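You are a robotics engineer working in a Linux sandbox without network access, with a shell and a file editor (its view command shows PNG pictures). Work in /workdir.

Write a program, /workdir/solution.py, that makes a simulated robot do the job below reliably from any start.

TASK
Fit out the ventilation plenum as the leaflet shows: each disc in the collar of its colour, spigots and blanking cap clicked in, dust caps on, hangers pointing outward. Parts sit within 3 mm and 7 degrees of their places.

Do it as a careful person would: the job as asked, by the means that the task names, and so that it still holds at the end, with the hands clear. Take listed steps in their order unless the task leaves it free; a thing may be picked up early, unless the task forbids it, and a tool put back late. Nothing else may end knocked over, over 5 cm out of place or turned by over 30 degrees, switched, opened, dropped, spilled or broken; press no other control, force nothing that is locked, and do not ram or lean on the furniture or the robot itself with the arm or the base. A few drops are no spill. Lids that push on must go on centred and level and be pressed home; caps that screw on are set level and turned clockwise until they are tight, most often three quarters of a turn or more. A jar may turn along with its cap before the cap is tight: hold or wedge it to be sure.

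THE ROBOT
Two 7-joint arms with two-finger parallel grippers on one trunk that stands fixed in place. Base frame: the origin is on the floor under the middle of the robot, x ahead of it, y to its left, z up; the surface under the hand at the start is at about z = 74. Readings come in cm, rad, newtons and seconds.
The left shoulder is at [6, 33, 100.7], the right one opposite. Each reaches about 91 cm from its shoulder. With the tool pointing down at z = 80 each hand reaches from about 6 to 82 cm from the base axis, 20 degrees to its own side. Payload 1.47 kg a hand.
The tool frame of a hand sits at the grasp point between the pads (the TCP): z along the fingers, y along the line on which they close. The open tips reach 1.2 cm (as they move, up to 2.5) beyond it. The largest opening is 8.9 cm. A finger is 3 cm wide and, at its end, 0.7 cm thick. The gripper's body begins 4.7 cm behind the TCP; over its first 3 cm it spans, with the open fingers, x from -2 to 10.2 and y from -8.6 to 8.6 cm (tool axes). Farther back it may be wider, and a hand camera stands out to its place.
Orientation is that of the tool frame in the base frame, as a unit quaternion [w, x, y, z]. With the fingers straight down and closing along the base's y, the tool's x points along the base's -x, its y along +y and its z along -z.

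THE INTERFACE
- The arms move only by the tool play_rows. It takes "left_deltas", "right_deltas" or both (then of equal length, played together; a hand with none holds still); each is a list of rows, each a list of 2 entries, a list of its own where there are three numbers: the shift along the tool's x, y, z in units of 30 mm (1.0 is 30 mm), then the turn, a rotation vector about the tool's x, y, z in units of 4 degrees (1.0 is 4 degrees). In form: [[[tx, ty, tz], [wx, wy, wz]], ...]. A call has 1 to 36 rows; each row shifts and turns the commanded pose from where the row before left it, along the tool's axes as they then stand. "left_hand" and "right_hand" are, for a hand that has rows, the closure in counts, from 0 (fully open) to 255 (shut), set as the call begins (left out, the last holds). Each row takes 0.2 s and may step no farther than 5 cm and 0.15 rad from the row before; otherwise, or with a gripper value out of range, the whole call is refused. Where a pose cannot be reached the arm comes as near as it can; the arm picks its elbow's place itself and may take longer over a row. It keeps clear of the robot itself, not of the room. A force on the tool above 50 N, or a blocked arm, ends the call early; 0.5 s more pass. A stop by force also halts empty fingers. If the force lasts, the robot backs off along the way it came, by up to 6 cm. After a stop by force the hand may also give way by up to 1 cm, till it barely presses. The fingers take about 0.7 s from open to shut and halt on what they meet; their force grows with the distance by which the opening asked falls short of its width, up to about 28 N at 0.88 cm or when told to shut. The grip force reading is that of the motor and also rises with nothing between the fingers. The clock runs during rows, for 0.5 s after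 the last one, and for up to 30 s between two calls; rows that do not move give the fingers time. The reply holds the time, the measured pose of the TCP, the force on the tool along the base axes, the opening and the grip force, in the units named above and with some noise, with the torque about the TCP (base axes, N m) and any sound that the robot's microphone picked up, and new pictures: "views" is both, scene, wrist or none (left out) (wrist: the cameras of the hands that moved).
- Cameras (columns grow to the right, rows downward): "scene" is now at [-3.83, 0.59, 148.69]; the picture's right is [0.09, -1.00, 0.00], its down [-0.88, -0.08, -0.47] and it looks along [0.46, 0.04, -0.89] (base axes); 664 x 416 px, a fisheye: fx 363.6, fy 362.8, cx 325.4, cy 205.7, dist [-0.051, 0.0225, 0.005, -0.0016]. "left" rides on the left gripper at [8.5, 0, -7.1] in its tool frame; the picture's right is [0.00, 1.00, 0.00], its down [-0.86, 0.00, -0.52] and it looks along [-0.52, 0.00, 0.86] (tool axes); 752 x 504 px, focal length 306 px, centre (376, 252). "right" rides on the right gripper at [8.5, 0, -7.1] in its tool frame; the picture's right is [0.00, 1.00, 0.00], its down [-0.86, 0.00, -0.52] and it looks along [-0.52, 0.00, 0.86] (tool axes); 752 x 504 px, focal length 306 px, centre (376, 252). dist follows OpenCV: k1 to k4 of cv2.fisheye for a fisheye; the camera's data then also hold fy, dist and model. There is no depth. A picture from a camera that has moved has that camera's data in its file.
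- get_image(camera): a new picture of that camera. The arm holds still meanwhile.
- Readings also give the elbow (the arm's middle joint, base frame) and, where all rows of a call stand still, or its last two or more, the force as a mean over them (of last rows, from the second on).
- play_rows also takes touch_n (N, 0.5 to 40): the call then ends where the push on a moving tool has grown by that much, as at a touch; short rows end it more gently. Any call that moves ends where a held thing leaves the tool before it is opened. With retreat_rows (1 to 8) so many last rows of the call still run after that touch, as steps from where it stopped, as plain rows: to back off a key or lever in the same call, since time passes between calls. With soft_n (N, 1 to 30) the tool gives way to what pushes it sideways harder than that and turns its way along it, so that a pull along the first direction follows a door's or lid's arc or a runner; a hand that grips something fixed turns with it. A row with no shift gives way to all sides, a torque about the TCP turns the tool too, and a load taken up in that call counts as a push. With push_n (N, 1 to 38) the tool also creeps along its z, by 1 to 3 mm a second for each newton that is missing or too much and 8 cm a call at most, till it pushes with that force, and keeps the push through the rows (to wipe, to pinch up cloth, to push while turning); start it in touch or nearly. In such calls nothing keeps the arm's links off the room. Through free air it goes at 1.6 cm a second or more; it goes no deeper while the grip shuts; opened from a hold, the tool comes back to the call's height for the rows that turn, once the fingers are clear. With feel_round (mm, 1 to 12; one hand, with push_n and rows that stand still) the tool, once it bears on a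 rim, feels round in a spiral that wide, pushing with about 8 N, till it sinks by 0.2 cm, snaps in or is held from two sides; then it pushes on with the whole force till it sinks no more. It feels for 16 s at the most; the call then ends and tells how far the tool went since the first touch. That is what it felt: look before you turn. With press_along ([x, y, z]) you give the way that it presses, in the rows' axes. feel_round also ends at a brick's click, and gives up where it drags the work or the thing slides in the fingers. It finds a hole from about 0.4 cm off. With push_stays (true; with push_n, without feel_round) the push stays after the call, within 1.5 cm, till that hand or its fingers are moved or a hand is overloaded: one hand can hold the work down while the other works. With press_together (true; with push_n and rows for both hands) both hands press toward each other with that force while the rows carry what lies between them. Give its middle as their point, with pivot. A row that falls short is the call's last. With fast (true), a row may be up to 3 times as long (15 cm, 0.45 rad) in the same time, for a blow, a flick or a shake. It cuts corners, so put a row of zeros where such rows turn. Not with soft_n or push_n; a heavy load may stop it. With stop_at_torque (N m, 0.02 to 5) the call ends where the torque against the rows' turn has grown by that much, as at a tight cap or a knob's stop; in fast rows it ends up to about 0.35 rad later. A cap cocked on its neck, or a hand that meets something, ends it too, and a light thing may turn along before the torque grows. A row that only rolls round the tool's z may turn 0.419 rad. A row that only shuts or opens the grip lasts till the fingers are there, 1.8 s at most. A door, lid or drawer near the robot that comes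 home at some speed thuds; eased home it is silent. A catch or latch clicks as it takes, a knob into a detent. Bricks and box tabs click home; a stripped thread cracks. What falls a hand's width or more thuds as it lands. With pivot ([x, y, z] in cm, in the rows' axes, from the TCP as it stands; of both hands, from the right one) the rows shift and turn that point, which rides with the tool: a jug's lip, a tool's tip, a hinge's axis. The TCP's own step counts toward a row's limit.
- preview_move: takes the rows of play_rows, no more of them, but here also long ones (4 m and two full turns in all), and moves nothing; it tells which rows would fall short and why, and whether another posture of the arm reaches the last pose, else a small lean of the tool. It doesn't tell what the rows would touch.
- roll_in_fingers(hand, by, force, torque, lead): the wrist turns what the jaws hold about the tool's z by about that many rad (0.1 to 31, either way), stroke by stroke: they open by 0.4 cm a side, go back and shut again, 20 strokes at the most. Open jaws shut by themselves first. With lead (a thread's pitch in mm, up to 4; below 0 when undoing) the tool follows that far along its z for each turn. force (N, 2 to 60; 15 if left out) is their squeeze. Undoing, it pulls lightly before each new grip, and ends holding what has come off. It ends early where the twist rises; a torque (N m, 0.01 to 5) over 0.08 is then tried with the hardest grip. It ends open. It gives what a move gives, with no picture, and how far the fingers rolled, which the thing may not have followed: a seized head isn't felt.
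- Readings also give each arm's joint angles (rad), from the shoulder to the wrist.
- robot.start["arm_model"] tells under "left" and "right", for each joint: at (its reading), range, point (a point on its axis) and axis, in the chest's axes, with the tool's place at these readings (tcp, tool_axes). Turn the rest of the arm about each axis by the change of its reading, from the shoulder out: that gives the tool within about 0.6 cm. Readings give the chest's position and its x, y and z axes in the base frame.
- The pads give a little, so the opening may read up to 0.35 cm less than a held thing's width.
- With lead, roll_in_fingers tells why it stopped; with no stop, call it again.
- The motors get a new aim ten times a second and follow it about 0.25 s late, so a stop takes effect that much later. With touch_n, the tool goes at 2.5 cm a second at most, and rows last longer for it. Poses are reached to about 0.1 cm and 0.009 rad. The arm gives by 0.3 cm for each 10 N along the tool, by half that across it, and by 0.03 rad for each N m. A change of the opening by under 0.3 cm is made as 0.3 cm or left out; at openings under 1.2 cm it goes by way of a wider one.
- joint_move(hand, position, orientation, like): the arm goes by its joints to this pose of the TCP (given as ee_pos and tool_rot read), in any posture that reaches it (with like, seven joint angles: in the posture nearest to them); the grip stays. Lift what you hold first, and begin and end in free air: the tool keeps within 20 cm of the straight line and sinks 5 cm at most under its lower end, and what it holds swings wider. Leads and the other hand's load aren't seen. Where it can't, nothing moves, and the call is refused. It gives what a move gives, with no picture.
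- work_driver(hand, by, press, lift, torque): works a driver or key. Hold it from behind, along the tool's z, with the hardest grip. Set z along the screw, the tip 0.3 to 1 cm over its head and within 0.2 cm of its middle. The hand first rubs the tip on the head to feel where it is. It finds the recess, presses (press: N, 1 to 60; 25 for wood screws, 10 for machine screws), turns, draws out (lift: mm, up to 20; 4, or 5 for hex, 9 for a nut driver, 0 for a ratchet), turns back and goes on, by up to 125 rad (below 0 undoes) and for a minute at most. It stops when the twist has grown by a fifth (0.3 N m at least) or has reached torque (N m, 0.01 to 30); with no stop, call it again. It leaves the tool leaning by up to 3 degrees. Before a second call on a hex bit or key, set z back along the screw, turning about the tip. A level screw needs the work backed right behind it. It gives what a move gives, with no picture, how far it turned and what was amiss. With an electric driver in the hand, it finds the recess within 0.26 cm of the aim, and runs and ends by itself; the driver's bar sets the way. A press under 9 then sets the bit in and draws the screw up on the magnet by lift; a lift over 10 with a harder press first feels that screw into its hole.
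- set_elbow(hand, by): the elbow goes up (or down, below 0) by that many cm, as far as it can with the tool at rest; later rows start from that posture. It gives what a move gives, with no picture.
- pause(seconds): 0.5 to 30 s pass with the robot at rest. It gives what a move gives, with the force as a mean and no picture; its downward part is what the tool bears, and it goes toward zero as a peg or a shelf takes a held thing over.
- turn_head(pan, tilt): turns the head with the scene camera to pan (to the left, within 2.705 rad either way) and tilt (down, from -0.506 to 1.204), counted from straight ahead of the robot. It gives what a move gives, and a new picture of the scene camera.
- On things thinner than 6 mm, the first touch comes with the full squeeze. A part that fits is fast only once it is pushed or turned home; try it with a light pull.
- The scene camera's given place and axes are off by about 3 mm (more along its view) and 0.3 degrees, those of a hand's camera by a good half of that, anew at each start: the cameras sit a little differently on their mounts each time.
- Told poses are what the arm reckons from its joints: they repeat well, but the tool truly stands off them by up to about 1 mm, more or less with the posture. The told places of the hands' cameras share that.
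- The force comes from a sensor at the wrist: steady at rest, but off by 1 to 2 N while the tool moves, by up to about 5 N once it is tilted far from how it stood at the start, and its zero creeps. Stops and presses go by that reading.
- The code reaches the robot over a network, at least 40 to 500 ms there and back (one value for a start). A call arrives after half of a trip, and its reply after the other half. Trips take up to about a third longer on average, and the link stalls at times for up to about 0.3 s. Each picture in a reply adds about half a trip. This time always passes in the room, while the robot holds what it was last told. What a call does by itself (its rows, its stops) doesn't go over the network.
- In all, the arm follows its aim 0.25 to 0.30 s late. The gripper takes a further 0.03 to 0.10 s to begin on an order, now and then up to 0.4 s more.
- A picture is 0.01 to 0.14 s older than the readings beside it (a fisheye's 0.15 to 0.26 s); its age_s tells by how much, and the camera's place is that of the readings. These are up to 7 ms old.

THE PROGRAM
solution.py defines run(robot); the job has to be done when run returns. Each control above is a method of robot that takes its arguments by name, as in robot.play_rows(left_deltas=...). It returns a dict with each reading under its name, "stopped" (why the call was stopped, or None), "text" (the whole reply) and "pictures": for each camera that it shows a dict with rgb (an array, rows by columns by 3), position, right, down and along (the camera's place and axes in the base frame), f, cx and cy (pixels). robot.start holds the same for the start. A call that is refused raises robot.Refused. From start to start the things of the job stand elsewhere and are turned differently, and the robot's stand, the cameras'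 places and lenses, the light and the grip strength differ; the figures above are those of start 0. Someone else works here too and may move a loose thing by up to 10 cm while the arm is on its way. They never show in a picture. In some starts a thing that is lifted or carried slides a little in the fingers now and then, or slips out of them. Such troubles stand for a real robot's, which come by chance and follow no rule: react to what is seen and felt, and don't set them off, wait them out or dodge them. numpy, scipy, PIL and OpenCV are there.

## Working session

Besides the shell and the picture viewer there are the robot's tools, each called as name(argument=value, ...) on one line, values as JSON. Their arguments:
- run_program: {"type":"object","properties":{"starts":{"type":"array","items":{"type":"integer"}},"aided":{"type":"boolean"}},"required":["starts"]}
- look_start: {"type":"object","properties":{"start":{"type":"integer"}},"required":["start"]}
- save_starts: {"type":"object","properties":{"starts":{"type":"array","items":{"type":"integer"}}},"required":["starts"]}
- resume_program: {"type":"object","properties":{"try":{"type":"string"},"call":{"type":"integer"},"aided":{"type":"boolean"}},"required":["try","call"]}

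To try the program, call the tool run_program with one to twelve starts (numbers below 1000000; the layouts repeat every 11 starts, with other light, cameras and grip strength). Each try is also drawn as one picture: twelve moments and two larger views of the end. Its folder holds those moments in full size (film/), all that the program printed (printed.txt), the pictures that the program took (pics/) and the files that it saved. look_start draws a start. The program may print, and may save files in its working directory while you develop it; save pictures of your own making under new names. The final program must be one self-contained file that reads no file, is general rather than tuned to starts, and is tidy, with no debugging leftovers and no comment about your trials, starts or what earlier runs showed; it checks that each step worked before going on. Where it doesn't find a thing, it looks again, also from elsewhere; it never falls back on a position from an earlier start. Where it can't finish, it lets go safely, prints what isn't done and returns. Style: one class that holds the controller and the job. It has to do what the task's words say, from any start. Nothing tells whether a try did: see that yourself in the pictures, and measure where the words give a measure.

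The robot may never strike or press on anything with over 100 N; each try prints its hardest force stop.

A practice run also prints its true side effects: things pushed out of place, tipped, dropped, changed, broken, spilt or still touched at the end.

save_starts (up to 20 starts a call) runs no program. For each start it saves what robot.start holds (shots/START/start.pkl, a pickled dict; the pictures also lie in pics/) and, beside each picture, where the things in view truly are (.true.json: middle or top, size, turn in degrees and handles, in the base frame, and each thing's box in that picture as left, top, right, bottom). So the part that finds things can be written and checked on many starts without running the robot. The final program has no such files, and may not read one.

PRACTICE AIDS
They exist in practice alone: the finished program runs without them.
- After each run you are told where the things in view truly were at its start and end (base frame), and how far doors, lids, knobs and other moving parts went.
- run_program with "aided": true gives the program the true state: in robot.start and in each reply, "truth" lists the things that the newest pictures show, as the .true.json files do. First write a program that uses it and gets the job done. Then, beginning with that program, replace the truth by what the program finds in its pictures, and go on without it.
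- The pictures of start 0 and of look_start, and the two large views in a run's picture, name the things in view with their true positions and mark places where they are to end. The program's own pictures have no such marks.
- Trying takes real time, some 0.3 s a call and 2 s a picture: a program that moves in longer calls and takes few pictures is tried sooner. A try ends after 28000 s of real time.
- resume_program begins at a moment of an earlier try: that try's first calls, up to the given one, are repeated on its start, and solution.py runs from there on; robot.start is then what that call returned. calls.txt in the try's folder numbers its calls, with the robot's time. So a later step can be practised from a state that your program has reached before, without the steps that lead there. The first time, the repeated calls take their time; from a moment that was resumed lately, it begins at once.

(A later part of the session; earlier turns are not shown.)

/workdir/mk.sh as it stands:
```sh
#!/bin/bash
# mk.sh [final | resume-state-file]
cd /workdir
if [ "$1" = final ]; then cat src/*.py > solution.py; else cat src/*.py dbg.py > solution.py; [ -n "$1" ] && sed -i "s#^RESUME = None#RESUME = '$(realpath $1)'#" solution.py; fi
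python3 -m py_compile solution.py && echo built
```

```bash
cd /workdir; sed -n 331,700p src/50_job*
```

```text
    def free_spots(self):
        """Places with room for a part, the handiest for both hands first."""
        spots = grid(np.arange(28, 70), np.arange(-45, 46), [self.plenum.pose[2, 3]])
        room = self.room_at(spots, self.things())
        merit = 3 * room.clip(max=9) - np.hypot(spots[:, 0] - 44, spots[:, 1] / 1.5)
        spots = spots[room > 5.5][np.argsort(-merit[room > 5.5])]
        while len(spots):
            yield spots[0]
            spots = spots[np.linalg.norm(spots - spots[0], axis=1) > 6]

    def detour(self, source, targets):
        """The easiest way to set a part down on the bench so that a hand can take it on to one of the targets."""
        kind, best = source.part.kind, Record(cost=np.inf)
        maps = self.site(np.eye(4), source.part).maps
        for tried, spot in enumerate(self.free_spots()):
            if tried >= (3 if best.cost < np.inf else 10):
                break
            for rest in kind.lays:
                stop = Record(pose=pose(spot) @ rest, seat=None, maps=maps, costs={})
                onward = min(self.route(stop, target, kind.grips[:1]).cost for target in targets)
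                if onward < best.cost:
                    plan = self.route(source, stop, kind.grips)
                    plan.cost += onward
                    best = easiest([best, plan])
        return best

    def righting(self, source):
        """The easiest way to take a part that has tumbled and let it go, low over the bench, more nearly upright."""
        part, best = source.part, Record(cost=np.inf)
        maps = [heights + 1.2 for heights in source.maps]
        for spot, hand, grip in itertools.product(list(self.free_spots())[:8], SIDES, part.kind.grips[1:]):
            taking, tools = self.efforts(source, hand, grip) + grip.costs[:, None], pose(spot) @ RELEASES
            if np.isinf(taking).all():
                continue
            tools[:, 2, 3] += 0.2 - headroom(maps[-1], tools, hand_points(grip.width, grip.opening))
            leaving = self.reach_costs(hand, tools) + self.reach_costs(hand, lifted(tools, 8))
            tools, leaving = tools[np.isfinite(leaving)], leaving[np.isfinite(leaving)] / 2
            for choice in np.flatnonzero(np.isfinite(taking).any(1)):
                held = grip.tools[choice, taking[choice].argmin()]
                goals = tools @ inverse(held)
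                goals[:, 2, 3] -= headroom(source.maps[0], goals, part.body.corners[::2]).clip(max=0)
                falls = apply(goals, [part.body.middle])[:, 0, 2] - spot[2]
                costs = 6 + taking[choice].min() + leaving + (askew(part.kind, goals) / 20) ** 2 + (falls / 2) ** 2
                if costs.min(initial=np.inf) < best.cost:
                    goal = goals[costs.argmin()]
                    best = Record(cost=costs.min(), hand=hand, grip=grip, grasp=held, source=source, goal=goal,
                                  target=Record(pose=goal, seat=None, maps=maps, costs={}))
        return best

    def way_out(self, source):
        """The easiest drag that takes a part to where the fingers have room for it."""
        part, best = source.part, Record(cost=np.inf)
        start = laid_flat(part.kind, part.body, part.pose, self.plenum.pose[2, 3])
        if part.name == "hanger" and np.abs(start - part.pose).max() < 3 and askew(part.kind, part.pose) < TUMBLED:
            touch, pivot, turns, room = STRADDLE, pose(apply(start, HANGER_BEND)), span(60, 20), 0
        else:
            start = part.pose
            touch, pivot, turns, room = fingertips(part.body, start), pose(middle_of(part)), [0], 12
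        drags = grid(span(14, 2), span(14, 2), turns)
        drags = drags[np.linalg.norm(drags[:, :2], axis=1) > 2.5]
        lengths = 7 + np.linalg.norm(drags / (5, 5, 40), axis=1)
        lengths += (room - self.room_at(apply(pivot, drags), self.besides(part))).clip(min=0)
        least = min((self.efforts(source, hand, touch)[:, 0] + touch.costs).min() for hand in SIDES)
        for length, (x, y, turn) in zip(np.sort(lengths), drags[lengths.argsort()]):
            if least + length + 0.5 >= best.cost:
                break
            way = way_between(pivot, pivot @ pose((x, y, 0)) @ spin("z", turn), count=13) @ inverse(pivot) @ start
            outlines = apply(way, part.body.edges[:, 0])
            overlaps = (lookup(source.maps[0], cells_of(outlines)) > outlines[..., 2] + 0.3).sum(1)
            if overlaps[-1] or overlaps.max() > overlaps[0] + 2:
                continue
            stops = [Record(pose=T, maps=source.maps, costs={}) for T in way[3::3]]
            for hand in SIDES:
                costs = self.efforts(source, hand, touch)[:, 0]
                for stop in stops:
                    if np.isfinite(costs).any():
                        costs = np.maximum(costs, self.efforts(stop, hand, touch)[:, 0])
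                costs = costs + touch.costs + length
                if costs.min() < best.cost:
                    costs += 2 * min(self.efforts(stops[-1], taker, grip).min()
                                     for taker in SIDES for grip in part.kind.grips)
                if costs.min() < best.cost:
                    best = Record(cost=costs.min(), hand=hand, grip=touch, grasp=touch.tools[costs.argmin(), 0],
                                  source=source, target=None, moves=way @ inverse(start))
        return best

    def way_round(self, source):
        """The easiest move on the bench that brings a part nearer to being fitted."""
        part = source.part
        seats = self.empty_seats(part.name, part.colour)
        plan = self.detour(source, [self.site(seat.pose, seat=seat) for seat in seats])
        tumbled = askew(part.kind, part.pose) > TUMBLED
        if plan.cost > 10 and tumbled:
            plan = easiest([plan, self.righting(source)])
        if plan.cost == np.inf or plan.cost > 8 and part.name == "hanger" and not tumbled:
            plan = easiest([plan, self.way_out(source)])
        return plan

    def hemmed_in(self, part):
        """Whether the fingers will be short of room for a part when the plenum is built up as far as its step."""
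        before = list(KINDS)[:list(KINDS).index(part.name)]
        things = self.fixtures + [other for other in self.parts if other is not part and other.name not in before]
        things += [new_part(seat.name, seat.colour, seat.pose) for seat in self.seats
                   if seat.name in before + [part.name]]
        source = self.site(part.pose, part, things=things)
        return all(self.efforts(source, hand, grip).min() > 2 for grip in part.kind.grips for hand in SIDES)

    def freeing(self, part):
        """A move on the bench that helps to get at a part: its own if there is one, else that of a neighbour."""
        def distance(other):
            return np.linalg.norm(middle_of(other) - middle_of(part))
        plans = (self.way_round(self.site(other.pose, other))
                 for other in sorted(self.parts, key=distance) if distance(other) < 13)
        return next((plan for plan in plans if plan.cost < np.inf), Record(cost=np.inf))

    def plan(self, seats):
        """The next move: free any part that would be hard to get at later, clear the plenum, fit the easiest part."""
        for part in self.parts:
            plan = self.freeing(part) if not part.weighed and self.hemmed_in(part) else Record(cost=np.inf)
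            if plan.cost < np.inf:
                return plan
            part.weighed = True
        targets = [self.site(seat.pose, seat=seat) for seat in seats]
        loose = [part for part in self.parts if part.name == seats[0].name]
        on_top = [part for part in loose if middle_of(part)[2] > BENCH_HEIGHT + LID - 1]
        sources = [self.site(part.pose, part) for part in on_top or loose]
        plans = [[self.route(source, target, source.part.kind.grips[:source.part.colour == target.seat.colour])
                  for target in targets] for source in sources]
        pairing = min(itertools.permutations(range(len(targets)), len(sources)),
                      key=lambda order: sum(min(row[i].cost, 20) for row, i in zip(plans, order)))
        best = easiest(row[i] for row, i in zip(plans, pairing))
        for source in sources:
            if best.cost > 6:
                best = easiest([best, self.way_round(source) if best.cost < np.inf else self.freeing(source.part)])
        if best.cost == np.inf:
            self.doubt = middle_of(sources[0].part)
            raise RuntimeError("there is no way to take the part")
        return best

    # ------------------------------------------------------------ handling parts

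    def locate(self, part):
        """Measure a loose part from close by."""
        views, others = [self.look()], self.besides(part)
        T = best_match(views, part.body, part.pose, pose(middle_of(part)), grid([0], [0], span(30, 5)),
                       grid(span(0.6, 0.1), span(0.6, 0.1), [0]), others)
        part.pose, support = settle(views, part.kind, part.body, T, self.plenum.pose[2, 3], others)
        if support < SIGHTED:
            raise RuntimeError("the part is not where it was")

    def approach(self, plan):
        """Bring the plan's hand over its part, and measure that."""
        part = plan.source.part
        self.use(plan.hand)
        self.doubt = middle_of(part)
        stand_off = lifted(part.pose @ plan.grasp @ pose(-4 * UP), 6)
        self.travel(self.raised([stand_off], plan.grip.opening)[0], plan.grip.opening)
        self.locate(part)

    def reach_down(self, tool, beyond, force, tolerance):
        """Lower the fingers to a pose, or to a touch up to so far beyond it."""
        self.travel(lifted(tool, 5))
        if self.lower(lifted(tool, -beyond), force) - beyond > tolerance:
            raise RuntimeError("something is in the fingers' way")

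    def drag(self, plan):
        """Press the fingertips on a part and slide it over the bench."""
        self.approach(plan)
        self.reach_down(plan.source.part.pose @ plan.grasp, 1, 3, 1)
        self.push(5, [STILL] * 2 + rows_along(plan.moves @ self.tool()))
        self.doubt = apply(plan.moves[-1], self.doubt)
        self.rise(8)

    def pick(self, plan):
        """Take the plan's part; gives the pose in which it is to be left."""
        part = plan.source.part
        self.approach(plan)
        plan = self.route(self.site(part.pose, part), plan.target, [plan.grip], [plan.hand])
        if plan.cost == np.inf:
            raise RuntimeError("there is no room for the fingers")
        self.reach_down(part.pose @ plan.grasp, 0, 6, 0.35)
        self.set_opening(0)
        if not self.holds(plan.grip):
            self.set_opening(plan.grip.opening)
            raise RuntimeError("the fingers missed the part")
        in_hand = inverse(plan.grasp)
        in_hand[::2, 3] = (inverse(self.tool()) @ part.pose)[::2, 3]
        self.parts = [other for other in self.parts if other is not part]
        self.held, self.doubt = Record(part=part, grip=plan.grip, in_hand=in_hand, clicked=False), None
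        return plan.goal

    def measure_held(self, view, caution):
        """See how the part sits in the fingers; it may have slid. One view tells little of its distance."""
        body, sight = self.held.part.body, view.tool @ pose(1.5 * UP) @ spin("y", -CAMERA_SLANT - 3)
        T = best_match([view], body, view.tool @ self.held.in_hand, sight, grid([0], span(12, 3), [0]),
                       grid(span(1.2, 0.1), [0], span(0.9, 0.3)), caution=caution)
        T, support = fit([view], body, T, (0.2, 0.01, 1 / caution ** 2, 0.1, 0.3, 0.3), frame=sight)
        if support > 0.33:
            self.held.in_hand = inverse(view.tool) @ T

    def let_go(self, T, back=0):
        """Open the fingers, draw them back so far and rise; gives the part, which is left at this pose."""
        held, self.held = self.held, None
        held.part.pose, self.doubt = T, apply(T, held.part.body.middle)
        self.set_opening(held.grip.opening)
        clear = self.tool() @ pose(-back * UP)
        self.follow([way_between(self.tool(), clear), way_between(clear, lifted(clear, 10))])
        return held.part

    def set_down(self, goal):
        """Put the held part on the bench; the place that it came from is known to be free."""
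        tool = goal @ inverse(self.held.in_hand)
        self.travel(lifted(tool, 4))
        if self.lower(lifted(tool, -1), 4) > 2 and goal is not self.held.part.pose:
            self.doubt = goal[:3, 3]
            raise RuntimeError("something lies where the part was to go")
        doubt, topples = self.doubt, askew(self.held.part.kind, goal) > 5
        self.parts.append(self.let_go(goal, 4 * topples))
        if not topples:
            self.doubt = doubt

    def line_up(self, goal, caution):
        """Hold the part over its seat and measure both; gives the tool's pose for the part to be home."""
        held = self.held
        self.travel(self.raised([lifted(goal, held.part.kind.entry + 4) @ inverse(held.in_hand)])[0])
        view = self.look()
        self.measure_held(view, caution)
        others = self.besides(self.plenum) + [Record(body=held.part.body, pose=view.tool @ held.in_hand)]
        plenum, _ = fit([view], PLENUM, self.plenum.pose, (0.05, 0.05, 0.005, 0, 0, 0.1), others, goal,
                        (3, 3, 2, 2, 1.5))
        return plenum @ inverse(self.plenum.pose) @ goal @ inverse(held.in_hand)

    def enter(self, home):
        """Lower the part into the mouth of its seat, feeling for it if need be; gives whether it went in."""
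        entry = self.held.part.kind.entry

        def height():
            return self.tool()[2, 3] - home[2, 3]
        self.travel(lifted(home, entry + 2.2))
        for force in (4, 8):
            if self.lower(lifted(home, -0.3), force) < 0.7:
                break
        if height() > entry - 0.5:
            self.push(10, feel_round=5)
            self.lower(lifted(self.tool(), -0.3 - height()), 6)
        return height() < entry - 0.5

    def press_home(self):
        """Push the held part home; one that should click and doesn't is pushed harder, then tried with a light pull."""
        held = self.held
        self.push(held.part.kind.push)
        if held.part.kind.clicks and not held.clicked:
            self.lower(lifted(self.tool(), -1.5), 36)
        if held.part.kind.clicks and not held.clicked:
            pull = way_between(self.tool(), lifted(self.tool(), 0.6), count=13)
            return bool(self.play(rows_along(pull), touch_n=4))
        return True

    def insert(self, seat, goal):
        """Fit the held part in its seat, and check that it is there."""
        origin = self.held.part.pose
        inside = np.linalg.norm((origin - goal)[:3, 3]) < 0.6 and tilt_of(origin) < 4
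        if not (inside and self.press_home()) and not any(
                self.enter(self.line_up(goal, caution)) and self.press_home() for caution in (10, 3, 10)):
            raise RuntimeError("the part does not go home")
        part = self.let_go(goal)
        if not self.sits(part, [self.look()]) and not self.sits(part, self.views_around(middle_of(part))):
            raise RuntimeError("the part is not in its seat")
        seat.part, self.doubt = part, None

    def sits(self, part, views):
        """Whether the views show a part at its place."""
        T, support = fit(views, part.body, part.pose, (0.1, 0.1, 0.1, 0.5, 0.5, 3), self.things())
        moved = np.linalg.norm((T - part.pose)[:3, 3])
        return support > 0.35 and moved < 0.4 and coloured(views, part, self.things()) > 0.5

    # ------------------------------------------------------------ the steps

    def carry_out(self, plan):
        try:
            if plan.target is None:
                self.drag(plan)
            elif plan.target.seat:
                self.insert(plan.target.seat, self.pick(plan))
            else:
                self.set_down(self.pick(plan))
        finally:
            self.tried.append(plan.source.pose @ plan.grasp)

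    def do_step(self, name):
        """Fill all seats of a kind."""
        searches = 0
        for _ in range(40):
            seats, loose = self.empty_seats(name), sum(part.name == name for part in self.parts)
            if not seats:
                return
            try:
                if self.held:
                    self.set_down(self.held.part.pose)
                elif self.doubt is not None:
                    self.look_around(name)
                elif loose < len(seats) and searches < (1 if loose else 5):
                    searches += 1
                    self.take_stock(self.views_of_bench(), self.bench, searches > 1, name)
                elif loose:
                    self.carry_out(self.plan(seats))
                else:
                    raise LookupError(f"a {name} is nowhere to be seen")
            except self.setbacks as setback:
                print(f"{name}: {setback}")
        raise LookupError(f"no way was found to fit a {name}")

    def withdraw(self):
        """Put back what the hand still holds, and take the hand clear."""
        try:
            if self.held:
                self.set_down(self.held.part.pose)
            self.park()
        except self.setbacks as setback:
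            print(f"withdrawing: {setback}")

    def run(self):
        try:
            self.find_workplace()
            for name in KINDS:
                self.do_step(name)
            print("The plenum is fitted out.")
        except (LookupError, *self.setbacks) as reason:
            left = [f"{seat.colour} {seat.name}" for seat in self.seats if not seat.part]
            print(f"Not finished, as {reason}. Not fitted: {', '.join(left) or 'all parts'}.")
        self.withdraw()


def run(robot):
    PlenumJob(robot).run()
```

```bash
cd /workdir; cat src/20_vision*
```

```text
# ---------------------------------------------------------------- pictures

# Hues as log(R / B) and log(G / sqrt(R B)), counted from the hue of the bench top.
HUES = {"bench": (0, 0), "grey": (-0.21, 0), "wood": (0.27, 0.05), "red": (0.75, -0.42), "orange": (0.95, 0.03),
        "yellow": (0.9, 0.42), "green": (-0.28, 0.5), "blue": (-0.9, -0.1), "purple": (-0.47, -0.48)}
CHANNELS = np.array([[1 / 3, 1 / 3, 1 / 3], [1, 0, -1], [-0.5, 1, -0.5]], np.float32)
SUBLEVELS = 64
SIGHTED, CERTAIN = 0.42, 0.52  # shares of a thing's outline that show
TUMBLED = 30  # the tilt from which a part no longer counts as merely propped up


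def log_levels(colours):
    """Log brightness and the two hues of each pixel."""
    return cv2.transform(np.log(colours / np.float32(SUBLEVELS) + 16), CHANNELS)


def develop(picture, hand, tool, opening, mount):
    """A view: smoothed colours, the strength and direction of edges, the pixels clear of the hand, and the camera."""
    colours = cv2.GaussianBlur(picture["rgb"].astype(np.int16) * SUBLEVELS, (0, 0), 0.7)
    levels = log_levels(colours)
    dx, dy = (cv2.Sobel(levels, cv2.CV_32F, *order, scale=1 / 8) for order in ((1, 0), (0, 1)))
    xx, yy, xy = (cv2.GaussianBlur(np.einsum("ijk,ijk->ij", a, b), (0, 0), 0.7)
                  for a, b in ((dx, dx), (dy, dy), (dx, dy)))
    grain = np.dstack([xx - yy, 2 * xy]) / (xx + yy + 0.03 ** 2)[..., None]
    told = pose(picture["position"], np.array([picture[axis] for axis in ("right", "down", "along")]).T)
    told = pose(told[:3, 3], turn_of(told))
    view = Record(colours=colours, grain=(grain * 127).astype(np.int8), hand=hand, tool=tool, told=told,
                  camera=told @ mount, focal=picture["f"], centre=np.array([picture["cx"], picture["cy"]]) - 0.5)
    view.free = clear_of(view, [apply(tool, np.maximum(solid.corners, (-99, -99, -6)))
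                                for solid in fingers(round(opening, 1), round(opening, 1)).solids], 4)
    return view


def clear_of(view, hulls, margin):
    """The pixels that lie clear, by a margin, of the picture's border and of the hulls of some sets of points."""
    covered = np.ones(view.colours.shape[:2], np.uint8)
    covered[1:-1, 1:-1] = 0
    for corners in hulls:
        cv2.fillConvexPoly(covered, cv2.convexHull(project(view, corners).clip(-9999, 9999).astype(np.int32)), 1)
    return cv2.dilate(covered, np.ones((2 * margin + 1,) * 2, np.uint8)) == 0


def hulls_of(things):
    return [apply(thing.pose, solid.corners) for thing in things for solid in thing.body.solids]


def project(view, points):
    local = apply(inverse(view.camera), points)
    return local[..., :2] / np.maximum(local[..., 2:], 0.1) * view.focal + view.centre


def lookup(image, pixels):
    """The nearest pixels of an image; those outside it come from its border."""
    columns = (pixels[..., 0] + 0.5).clip(0, image.shape[1] - 1).astype(np.intp)
    rows = (pixels[..., 1] + 0.5).clip(0, image.shape[0] - 1).astype(np.intp)
    return image.reshape(-1, *image.shape[2:]).take(rows * image.shape[1] + columns, axis=0)


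def bench_level(views):
    """Brightness and hue of the bench top: the commonest brownish colour in these views."""
    levels = np.concatenate([log_levels(view.colours[::4, ::4])[view.free[::4, ::4]] for view in views])
    level = np.array([0, 0.27, 0])
    for width in (0.15, 0.12, 0.08):
        level = np.median(levels[np.abs(levels[:, 1:] - level[1:]).max(1) < width], axis=0)
    return level


def sort_colours(view, bench):
    """Give each pixel the number of its nearest hue, and its brightness over that of the bench."""
    levels = log_levels(view.colours) - bench.astype(np.float32)
    nearest = np.full(levels.shape[:2], np.inf, np.float32)
    view.hues = np.zeros(levels.shape[:2], np.uint8)
    for number, (a, b) in enumerate(HUES.values()):
        distance = (levels[..., 1] - a) ** 2 + (levels[..., 2] - b) ** 2
        view.hues[distance < nearest] = number
        nearest = np.minimum(nearest, distance)
    view.brightness = (levels[..., 0] * 50).clip(-127, 127).astype(np.int8)


def showing(view, pixels, colour):
    """Which pixels have a colour; black and white are the dark and the bright greys."""
    if colour in HUES:
        return lookup(view.hues, pixels) == list(HUES).index(colour)
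    brightness = lookup(view.brightness, pixels) / 50
    if colour == "white":
        return (showing(view, pixels, "grey") | showing(view, pixels, "bench")) & (brightness > 0.4)
    return showing(view, pixels, "grey") & (brightness < -0.15)


def colour_share(views, points, colour, others=()):
    """For each point, the share of the views that show a colour there; none counts where it shows another thing."""
    agree, seen, hulls = np.zeros(len(points)), np.full(len(points), 1e-6), hulls_of(others)
    for view in views:
        pixels = project(view, points)
        free = lookup(view.free & clear_of(view, hulls, 1), pixels)
        agree += showing(view, pixels, colour) & free
        seen += free
    return agree / seen


def coloured(views, part, others):
    """The share of a part's body, as far as the views show its place, that has the part's colour."""
    body, agree = part.body, [False]
    points = apply(part.pose, body.middle + 0.8 * (body.edges[:, 0] - body.middle))
    for view in views:
        shown = lookup(view.free, project(view, points))
        for other in others:
            shown &= ~hidden(other.body, other.pose, points, view.camera[:3, 3], 0)
        agree.extend(showing(view, project(view, points[shown]), part.colour))
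    return np.mean(agree)


# ---------------------------------------------------------------- outlines

def outline(view, body, T, others=()):
    """The points of a shape's outline that a view shows, and the normals of the outline in the picture."""
    eye = view.camera[:3, 3]
    sight = apply(inverse(T), eye) - body.edges[:, 0]
    edges = body.edges[(body.edges[:, 2] * sight).sum(1) * (body.edges[:, 3] * sight).sum(1) < 0]
    points, tangents = apply(T, edges[:, 0]), edges[:, 1] @ T[:3, :3].T
    shown = lookup(view.free, project(view, points)) & ~hidden(body, T, points, eye, -0.02)
    middle = apply(T, body.middle)
    way = unit(eye - middle)
    for other in others:
        apart = middle_of(other) - middle
        if np.linalg.norm(apart - way * max(apart @ way, 0)) < body.radius + other.body.radius:
            shown &= ~hidden(other.body, other.pose, points, eye, 0.1)
    points, tangents = points[shown], tangents[shown]
    along = unit(project(view, points + 0.01 * tangents) - project(view, points))
    return points, along[:, ::-1] * (1, -1)


def unexplained(view, things):
    """The view without the edges that known things account for."""
    grain = view.grain.copy()
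    for thing in things:
        points, normals = outline(view, thing.body, thing.pose)
        ends = project(view, points)[:, None] + normals[:, None, ::-1] * ((-2, 2), (2, -2))
        cv2.polylines(grain, ends.round().astype(np.int32), False, 0, 3)
    return Record(**{**vars(view), "grain": grain})


def agreement(view, pixels, normals):
    """From -1 to 1: how clearly the picture has an edge with that normal at each pixel."""
    grain = lookup(view.grain, pixels)
    a, b = normals[..., 0], normals[..., 1]
    return grain[..., 0] * ((a * a - b * b) / 127) + grain[..., 1] * (2 * a * b / 127)


def match_shifts(views, body, T, shifts, others=()):
    """For each shift of a shape from a pose, how well its outline lies on edges in the views."""
    total, count = np.zeros(len(shifts)), 30
    for view in views:
        points, normals = outline(view, body, T, others)
        stride = 1 + len(points) * len(shifts) // 100000
        points, normals = points[::stride], normals[::stride]
        total += agreement(view, project(view, points + shifts[:, None]), normals).sum(1) * stride
        count += len(points) * stride
    return total / count


def best_match(views, body, T, frame, turns, shifts, others=(), caution=1):
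    """The pose that suits the views best among some turns and shifts of T in a frame; caution favours small ones."""
    turned = [stepped(T, np.r_[0, 0, 0, np.radians(turn)], frame) for turn in turns]
    shifts = shifts @ frame[:3, :3].T
    scores = np.array([match_shifts(views, body, candidate, shifts, others) for candidate in turned])
    scores -= caution * (0.002 * np.linalg.norm(turns, axis=1)[:, None] + 0.03 * np.linalg.norm(shifts, axis=1))
    turn, shift = np.unravel_index(scores.argmax(), scores.shape)
    return pose(shifts[shift]) @ turned[turn]


def edge_terms(view, body, T, others, reach):
    """Pair the outline's points with picture edges up to reach pixels away.

    Gives the points, how their pixels move across the outline as they move, the misses and the weights.
    """
    points, normals = outline(view, body, T, others)
    if not len(points):
        return Record(points=points, slopes=points, misses=np.zeros(0), weights=np.zeros(0), support=np.zeros(0))
    offsets = np.arange(-reach - 1, reach + 1.1, 0.5)
    probes = project(view, points)[:, None] + normals[:, None] * offsets[:, None]
    profile = cv2.remap(view.colours, probes.astype(np.float32), None, cv2.INTER_LINEAR,
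                        borderMode=cv2.BORDER_REPLICATE) @ CHANNELS.T
    change = np.linalg.norm(profile[:, 2:] - profile[:, :-2], axis=2)
    before, here, after = change[:, :-2], change[:, 1:-1], change[:, 2:]
    clarity = agreement(view, probes[:, 2:-2], normals[:, None]).clip(min=0) * ((here >= before) & (here > after))
    best = np.arange(len(points)), (clarity * np.sqrt(here) * np.exp(-(offsets[2:-2] / reach) ** 2)).argmax(1)
    between = (after - before)[best] / np.maximum((2 * here - before - after)[best], 1e-6) / 4
    misses = offsets[2:-2][best[1]] + between.clip(-0.25, 0.25)
    local = apply(inverse(view.camera), points)
    scale = view.focal / local[:, 2]
    slopes = np.column_stack([normals, -(normals * local[:, :2]).sum(1) / local[:, 2]]) * scale[:, None]
    return Record(points=points, slopes=slopes @ view.camera[:3, :3].T, misses=misses,
                  weights=clarity[best] / (1 + (misses / (0.4 * reach)) ** 2),
                  support=clarity[best] * (np.abs(misses) < 0.8 + 0.04 * scale))


def jacobian(terms, frame):
    """How the outline's pixels move as its points are stepped in a frame."""
    turning = np.cross(terms.points - frame[:3, 3], terms.slopes)
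    return np.hstack([terms.slopes @ frame[:3, :3], turning @ frame[:3, :3]])


def stiffness(slack):
    """The weight of a prior that lets a pose shift by slack[:3] cm and turn by slack[3:] degrees."""
    return 1 / np.maximum(np.r_[slack[:3], np.radians(slack[3:])], 1e-5) ** 2


def fit(views, body, T, slack, others=(), frame=None, reaches=(4, 3, 2, 2, 1.5)):
    """Move a shape from a pose onto the edges in the views; gives the pose and the share of its outline seen."""
    frame = pose(apply(T, body.middle)) if frame is None else frame
    step, prior = np.zeros(6), stiffness(slack)
    for reach in reaches:
        normal, pull, support = np.diag(prior), -prior * step, []
        for view in views:
            terms = edge_terms(view, body, stepped(T, step, frame), others, reach)
            J = jacobian(terms, frame @ pose(step[:3]))
            normal = normal + J.T * terms.weights @ J
            pull = pull + J.T * terms.weights @ terms.misses
            support.extend(terms.support)
        step = step + np.linalg.solve(normal, pull)
    return stepped(T, step, frame), sum(support) / (len(support) + 10)


def askew(kind, T):
    """By how many degrees a thing at a pose, or at each of a stack, is tilted from its usual way of lying."""
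    return np.degrees(np.arccos(np.clip(T[..., 2, :3] @ kind.rests[0][2, :3], -1, 1)))


def laid_flat(kind, body, T, level):
    """The nearest pose in which a thing lies on the bench in its usual way."""
    up = T[:3, :3] @ kind.rests[0][2, :3]
    turn = unit(np.cross(up, UP)) * math.acos(np.clip(up[2], -1, 1))
    T = stepped(T, np.r_[0, 0, 0, turn], pose(apply(T, body.middle)))
    return lifted(T, level - apply(T, body.corners)[:, 2].min())


def settle(views, kind, body, T, level, others):
    """Fit a thing as lying flat on the bench, unless it clearly fits better propped up; gives pose and support."""
    free = fit(views, body, T, (0.5, 0.5, 0.3, 4, 4, 5), others)
    flat = laid_flat(kind, body, free[0], level)
    if askew(kind, free[0]) > TUMBLED or abs(flat[2, 3] - free[0][2, 3]) > 2:
        return free
    flat = best_match(views, body, flat, pose(apply(flat, body.middle)), grid([0], [0], span(4, 2)),
                      grid(span(0.6, 0.1), span(0.6, 0.1), [0]), others)
    flat = fit(views, body, flat, (0.5, 0.5, 0.03, 0, 0, 5), others)
    return flat if flat[1] > free[1] - 0.08 else free


def calibrate(views, T, mounts):
    """Fit the plenum's pose and the errors of both cameras' mounts together; gives the pose and the mounts."""
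    hands = list(mounts)
    prior = np.concatenate([stiffness((5, 5, 0.03, 0, 0, 10))] + [stiffness((0.03, 0.03, 0.05, 0.04, 0.04, 0.04))] * 2)
    steps = np.concatenate([np.zeros(6)] + [np.r_[mounts[hand][:3, 3], turn_of(mounts[hand])] for hand in hands])
    steps[2] = T[2, 3] - BENCH_HEIGHT
    start = lifted(T, -steps[2])
    for reach in (7, 6, 5, 4, 3, 2, 2, 1.5):
        normal, pull = np.diag(prior), -prior * steps
        for view in views:
            terms = edge_terms(view, PLENUM, T, (), reach)
            J, column = np.zeros((len(terms.points), 18)), 6 + 6 * hands.index(view.hand)
            J[:, :6], J[:, column:column + 6] = jacobian(terms, T), -jacobian(terms, view.camera)
            normal = normal + J.T * terms.weights @ J
            pull = pull + J.T * terms.weights @ terms.misses
        steps = steps + np.linalg.solve(normal, pull)
        T = start @ pose(steps[:3], steps[3:6])
        mounts = {hand: pose(step[:3], step[3:]) for hand, step in zip(hands, steps[6:].reshape(2, 6))}
        for view in views:
            view.camera = view.told @ mounts[view.hand]
    return T, mounts
```

```bash
cd /workdir; cat src/30_maps*; cat ed.py
```

```text
# ---------------------------------------------------------------- maps of the bench

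CELL = 0.3
MAP_ORIGIN, MAP_SIZE = np.array([5.0, -90.0]), (600, 370)


def cells_of(points):
    """Map coordinates, as the column and row of a picture, of points in the base frame."""
    return (np.asarray(points)[..., :2] - MAP_ORIGIN) / CELL


def points_of(mask, height):
    return np.column_stack([np.column_stack([columns, rows]) * CELL + MAP_ORIGIN, np.full(len(rows), height)])


def paint(image, points, value):
    """Fill the convex hull of points on a map."""
    hull = cv2.convexHull(np.round(cells_of(points) * 16).astype(np.int32))
    return cv2.fillConvexPoly(image, hull, float(value), shift=4)


def region(points):
    return paint(np.zeros(MAP_SIZE, np.uint8), points, 1) > 0


def brush(radius):
    return cv2.getStructuringElement(cv2.MORPH_ELLIPSE, (2 * round(radius / CELL) + 1,) * 2)


def grown(mask, radius):
    """A mask grown by a radius, or shrunk if that is negative."""
    return (cv2.dilate if radius > 0 else cv2.erode)(mask.astype(np.uint8), brush(abs(radius))) > 0


def around(point, radius):
    return region(circle(radius, 32) + point)


def patches(mask):
    """The connected parts of a mask, the largest first."""
    _, labels, stats, _ = cv2.connectedComponentsWithStats(mask.astype(np.uint8))
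    return (labels == number + 1 for number in np.argsort(-stats[1:, cv2.CC_STAT_AREA]))


def colour_map(views, colour, area, height, others=()):
    shares = np.zeros(MAP_SIZE, np.float32)
    shares[area] = colour_share(views, points_of(area, height), colour, others)
    return shares


def height_map(things, ground, omit=None):
    """The ground raised to the tops of the things' solids, without the round solids that are centred on omit."""
    heights = np.zeros(MAP_SIZE, np.float32)
    for corners in sorted(hulls_of(things), key=lambda corners: corners[:, 2].max()):
        if omit is None or len(corners) == 8 or np.linalg.norm(corners.mean(0)[:2] - omit[:2, 3]) > 0.5:
            paint(heights, corners, corners[:, 2].max())
    return np.maximum(heights, ground)


def widened(heights, margin):
    return cv2.dilate(heights, brush(margin))


def headroom(heights, tools, points):
    """For each pose, how far the lowest of the points that ride with it stands over a height map."""
    room = []
    for first in range(0, len(tools), 100):
        moved = apply(tools[first:first + 100], points)
        room.extend((moved[..., 2] - lookup(heights, cells_of(moved))).min(1))
    return np.array(room)


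# ---------------------------------------------------------------- finding things

def find_plenum(views):
    """The plenum's pose from its pattern of coloured collars, or None."""
    area = region(grid((20, 95), (-55, 55)))
    shares = [colour_map(views, colour, area, BENCH_HEIGHT + COLLAR_TOP - 0.4) for colour in DISCS]
    ring = brush(3.1).astype(np.float32)
    ring[3:-3, 3:-3] -= brush(2.2)
    rings = np.max([cv2.filter2D(share, -1, ring / ring.sum()) for share in shares], axis=0)
    places = points_of(grown(rings > 0.25, 12) & area, BENCH_HEIGHT)
    if not len(places):
        return None
    found = []
    for heading in range(-88, 90, 4):
        offsets = apply(spin("z", heading), [(*centre, 0) for centre in COLLARS])
        score = lookup(rings, cells_of(places[:, None] + offsets)).sum(1)
        found.append((score.max(), pose(places[score.argmax()]) @ spin("z", heading)))
    T = max(found, key=lambda item: item[0])[1]
    T, support = fit(views, PLENUM, T, (1, 1, 0.1, 0, 0, 3), reaches=(8, 6, 6, 5, 5, 4))
    return T if support > 0.2 else None


def collar_colours(views, plenum):
    """The colour of each collar."""
    colours = [*DISCS, "black"]
    rims = [apply(plenum, circle(2.85, 24, COLLAR_TOP) + (*centre, 0)) for centre in COLLARS]
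    shares = [{colour: colour_share(views, rim, colour).mean() for colour in colours} for rim in rims]
    return max(itertools.permutations(colours), key=lambda order: sum(map(dict.get, shares, order)))


def find_bench(views, plenum):
    """The bench top: the rectangle, square to the plenum, as far as the bench's colour goes."""
    xs, ys = np.arange(-40, 45, 0.5), np.arange(-70, 70, 0.5)
    top = colour_share(views, apply(plenum, grid(xs, ys, [0])), "bench").reshape(len(xs), -1) > 0.55

    def extent(places, filled):
        gaps = np.r_[places[0], places[(filled < 0.25) & (np.abs(places) > 19)], places[-1]]
        return gaps[gaps < 0].max(), gaps[gaps > 0].min()
    return region(apply(plenum, grid(extent(xs, top[:, np.abs(ys) < 55].mean(1)),
                                     extent(ys, top[np.abs(xs) < 18].mean(0)), [0])))


def find_leaflet(views, area, plenum):
    """The pose of the middle of the leaflet's foot, or None."""
    level = plenum.pose[2, 3]
    white = grown(grown(colour_map(views, "white", area, level, [plenum]) > 0.6, -0.6), 0.6)
    core = grown(grown(white, 4), -6)
    if not core.any():
        return None
    sheet = points_of(grown(next(patches(core)), 4.5) & white, level)

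    def foot(heading):
        local = apply(spin("z", -heading), sheet)
        return local[local[:, 0] < np.percentile(local[:, 0], 0.5) + 2]
    heading = max(range(-25, 26), key=lambda heading: len(foot(heading)))
    T = spin("z", heading) @ pose(foot(heading).mean(0) - (1, 0, 0))
    shifts = grid(span(1.5, 0.3), span(10, 0.3), [0]) @ T[:3, :3].T
    T = pose(shifts[match_shifts(views, LEAFLET, T @ spin("y", LEAFLET_LEAN), shifts).argmax()]) @ T
    leaning, _ = fit(views, LEAFLET, T @ spin("y", LEAFLET_LEAN), (1, 1, 0.1, 0, 0, 3), (), T, (8, 6, 4, 3, 2))
    return leaning @ spin("y", -LEAFLET_LEAN)


def clearest(views, point, others, count):
    """The nearest few views that show a point."""
    def shows(view):
        eye = view.camera[:3, 3]
        return lookup(view.free, project(view, point)) and not any(
            hidden(other.body, other.pose, point[None], eye, 0)[0] for other in others)
    return sorted(filter(shows, views), key=lambda view: np.linalg.norm(view.camera[:3, 3] - point))[:count]


def find_things(views, kind, colour, area, level, others):
    """Fitted poses and their support for the things of a kind and colour in an area, the best first."""
    tinted = colour_map(views, colour, area, level + kind.probe, others) > 0.4
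    tinted = grown(tinted, 0.3) & grown(grown(tinted, -0.3), 0.6)
    body, found = kind.bodies[colour], []
    for patch in patches(grown(grown(tinted, 2), kind.spread - 2) & area):
        places = points_of(patch, level)
        middle = places[np.linalg.norm(places - places.mean(0), axis=1).argmin()]
        near = clearest(views, middle + UP * kind.probe, others, 4)
        if not near:
            continue
        scores = np.array([match_shifts(near, body, pose(middle) @ rest, places - middle) for rest in kind.rests])
        while scores.max() > 0.18:
            rest, place = np.unravel_index(scores.argmax(), scores.shape)
            found.append(settle(near, kind, body, pose(places[place]) @ kind.rests[rest], level, others))
            scores[:, np.linalg.norm(places - places[place], axis=1) < 4] = 0
    tops = cv2.erode(height_map(others, np.float32(level + 0.3)), brush(0.6))
    return sorted((item for item in found if headroom(tops, item[0][None], body.edges[:, 0])[0] > -1),
                  key=lambda item: -item[1])


def tiles(places):
    """Places in groups that are small enough to be seen alike."""
    while len(places):
        middle = places[np.linalg.norm(places - places[0], axis=1) < 6.5].mean(0)
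        near = np.linalg.norm(places - middle, axis=1) < 6.5
        yield places[near]
        places = places[~near]


def find_fallen(views, kind, colour, area, level, others, perched):
    """Fitted poses and their support for parts that lie in any way: on the bench, or perched on other things."""
    body, found = kind.bodies[colour], []
    tops = height_map([other for other in others if other.body is not LEAFLET_ROOM], np.float32(level))
    area = area & (height_map(others, tops) == tops) & ((tops > level) | (not perched))
    if perched:
        alike = [other for other in others if getattr(other, "colour", None) == colour]
        tinted = colour_map(views, colour, area, tops[area] + 1, alike) > 0.6
    else:
        tinted = colour_map(views, colour, area, level + 1.5, others) > 0.4
    tinted = grown(grown(grown(tinted, 0.6), -1.2), 1.8) & (np.indices(MAP_SIZE).sum(0) % 2 == 0)
    views, under = [unexplained(view, others) for view in views], cv2.erode(tops, brush(0.3))
    for places in tiles(points_of(tinted, 0)):
        middle = places.mean(0) + UP * (np.median(lookup(tops, cells_of(places))) if perched else level)
        near, guesses = clearest(views, middle + 2.5 * UP, others, 3), []
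        if len(near) < 1 + perched:
            continue
        for rest in kind.tumbles:
            points = apply(rest, body.edges[::5, 0])
            heights = (lookup(under, cells_of(places[:, None] + points)) - points[:, 2]).max(1) if perched else level
            spots = places + np.outer(heights, UP)
            scores = match_shifts(near, body, pose(middle) @ rest, spots - middle)
            guesses.append((scores.max(), pose(spots[scores.argmax()]) @ rest))
        for _, T in sorted(guesses, key=lambda guess: -guess[0])[:30]:
            for slack in ((0.3, 0.3, 0.02, 0.3, 0.3, 6), (0.5, 0.5, 0.3, 6, 6, 6)):
                T, support = fit(near, body, T, slack, others, reaches=(3, 2, 2, 1.5))
                sunk = level - apply(T, body.corners)[:, 2].min()
                if support > SIGHTED and sunk < 0.3 and -1.6 < headroom(under, T[None], body.corners)[0] < 0.6:
                    found.append((T, support))
    return [(T, support - 0.03) for T, support in found
            if coloured(views, Record(body=body, pose=T, colour=colour), others) > 0.7]
def sub(f,a,b,n=1):
    s=open(f).read();assert s.count(a)>=1,(f,a);assert n==0 or s.count(a)==1,('many',f,a);open(f,'w').write(s.replace(a,b))
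def between(f,a,b,new):
    s=open(f).read();i=s.index(a);j=s.index(b,i) if b else len(s);open(f,'w').write(s[:i]+new+s[j:])
H,S,V,M,A,J=['src/'+n for n in ('00_head.py','10_shapes.py','20_vision.py','30_maps.py','40_arm.py','50_job.py')]
```

```bash
cd /workdir; ./mk.sh final; cat runs/018_start4/printed.txt | cut -c1-250 | tail -60; grep -n '!!\|CHAOS\|GAVE' runs/018_start4/log.txt | cut -c1-160 | head -120
```

```text
built
chaos setback the fingers missed the part
chaos setback the arm falls short
disc: there is no room for the fingers
disc: there is no room for the fingers
disc: there is no room for the fingers
disc: there is no room for the fingers
disc: the part is not where it was
disc: the part is not where it was
disc: the part is not where it was
disc: the part is not where it was
chaos setback there is no room for the fingers
dust cap: the arm falls short
dust cap: the arm falls short
dust cap: the arm falls short
dust cap: the arm falls short
dust cap: the arm falls short
dust cap: the arm falls short
dust cap: the arm falls short
dust cap: the arm falls short
dust cap: something is in the fingers' way
dust cap: stopped in row 4 (right hand): the force on the tool passed its limit at 50 N (the readings are from after the stop) (hand on the other arm); the commanded pose is now the measured one
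dust cap: the arm falls short
dust cap: the arm falls short
dust cap: the arm falls short
dust cap: the arm falls short
dust cap: stopped in row 14 (left hand): the arm was blocked (hand on the other arm); the commanded pose is now the measured one
dust cap: stopped in row 7 (left hand): the force on the tool passed its limit at 78 N (the readings are from after the stop) (hand on the other arm); the commanded pose is now the measured one
dust cap: stopped in row 3 (right hand): the force on the tool passed its limit at 51 N (the readings are from after the stop) (hand on the other arm); the commanded pose is now the measured one
GAVE UP no way was found to fit a dust cap
The plenum is fitted out.
t 1978.7 calls 795 cpu 526 MB 153
44:  31   53.4 CHAOS hanger
79:  48  111.1 CHAOS hanger
91:  54  140.6  !! pick: RuntimeError('the fingers missed the part')
248: 113  295.9 CHAOS disc
264: 120  316.8  !! set_down: RuntimeError('the arm falls short')
274: 124  327.9 CHAOS disc
320: 143  379.7  !! pick: RuntimeError('there is no room for the fingers')
345: 152  408.2  !! pick: RuntimeError('there is no room for the fingers')
370: 161  435.2  !! pick: RuntimeError('there is no room for the fingers')
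395: 170  465.1  !! pick: RuntimeError('there is no room for the fingers')
652: 267  697.0   !! locate: RuntimeError('the part is not where it was')
653: 267  697.0  !! pick: RuntimeError('the part is not where it was')
677: 276  717.9   !! locate: RuntimeError('the part is not where it was')
678: 276  717.9  !! pick: RuntimeError('the part is not where it was')
705: 287  743.2   !! locate: RuntimeError('the part is not where it was')
706: 287  743.2  !! pick: RuntimeError('the part is not where it was')
730: 296  764.4   !! locate: RuntimeError('the part is not where it was')
731: 296  764.4  !! pick: RuntimeError('the part is not where it was')
821: 332  848.2 CHAOS blanking cap
935: 381  966.3 CHAOS spigot
968: 397 1003.1 CHAOS spigot
1203: 482 1207.9 CHAOS dust cap
1236: 498 1247.5 CHAOS dust cap
1244: 500 1280.9  !! pick: RuntimeError('there is no room for the fingers')
1259: 507 1292.5 CHAOS dust cap
1468: 588 1521.7  !! pick: RuntimeError('the arm falls short')
1494: 601 1542.1  !! pick: RuntimeError('the arm falls short')
1520: 614 1562.8  !! pick: RuntimeError('the arm falls short')
1546: 627 1584.0  !! pick: RuntimeError('the arm falls short')
1578: 640 1612.2  !! pick: RuntimeError('the arm falls short')
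1610: 653 1639.8  !! pick: RuntimeError('the arm falls short')
1642: 666 1668.8  !! pick: RuntimeError('the arm falls short')
1674: 679 1698.9  !! pick: RuntimeError('the arm falls short')
1708: 693 1733.2  !! pick: RuntimeError("something is in the fingers' way")
1737: 703 1764.3  !! pick: RuntimeError('stopped in row 4 (right hand): the force on the tool passed its limit at 50 N (the readings are from after the stop) (h
1769: 715 1798.5  !! pick: RuntimeError('the arm falls short')
1801: 728 1825.8  !! pick: RuntimeError('the arm falls short')
1833: 741 1853.2  !! pick: RuntimeError('the arm falls short')
1866: 754 1882.0  !! pick: RuntimeError('the arm falls short')
1895: 764 1910.7  !! pick: RuntimeError('stopped in row 14 (left hand): the arm was blocked (hand on the other arm); the commanded pose is now the measured one'
1924: 774 1938.5  !! pick: RuntimeError('stopped in row 7 (left hand): the force on the tool passed its limit at 78 N (the readings are from after the stop) (ha
1949: 784 1961.3  !! pick: RuntimeError('stopped in row 3 (right hand): the force on the tool passed its limit at 51 N (the readings are from after the stop) (h
1964: 793 1970.6 !! do_step: LookupError('no way was found to fit a dust cap')
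1965: 793 1970.6 GAVE UP no way was found to fit a dust cap
```

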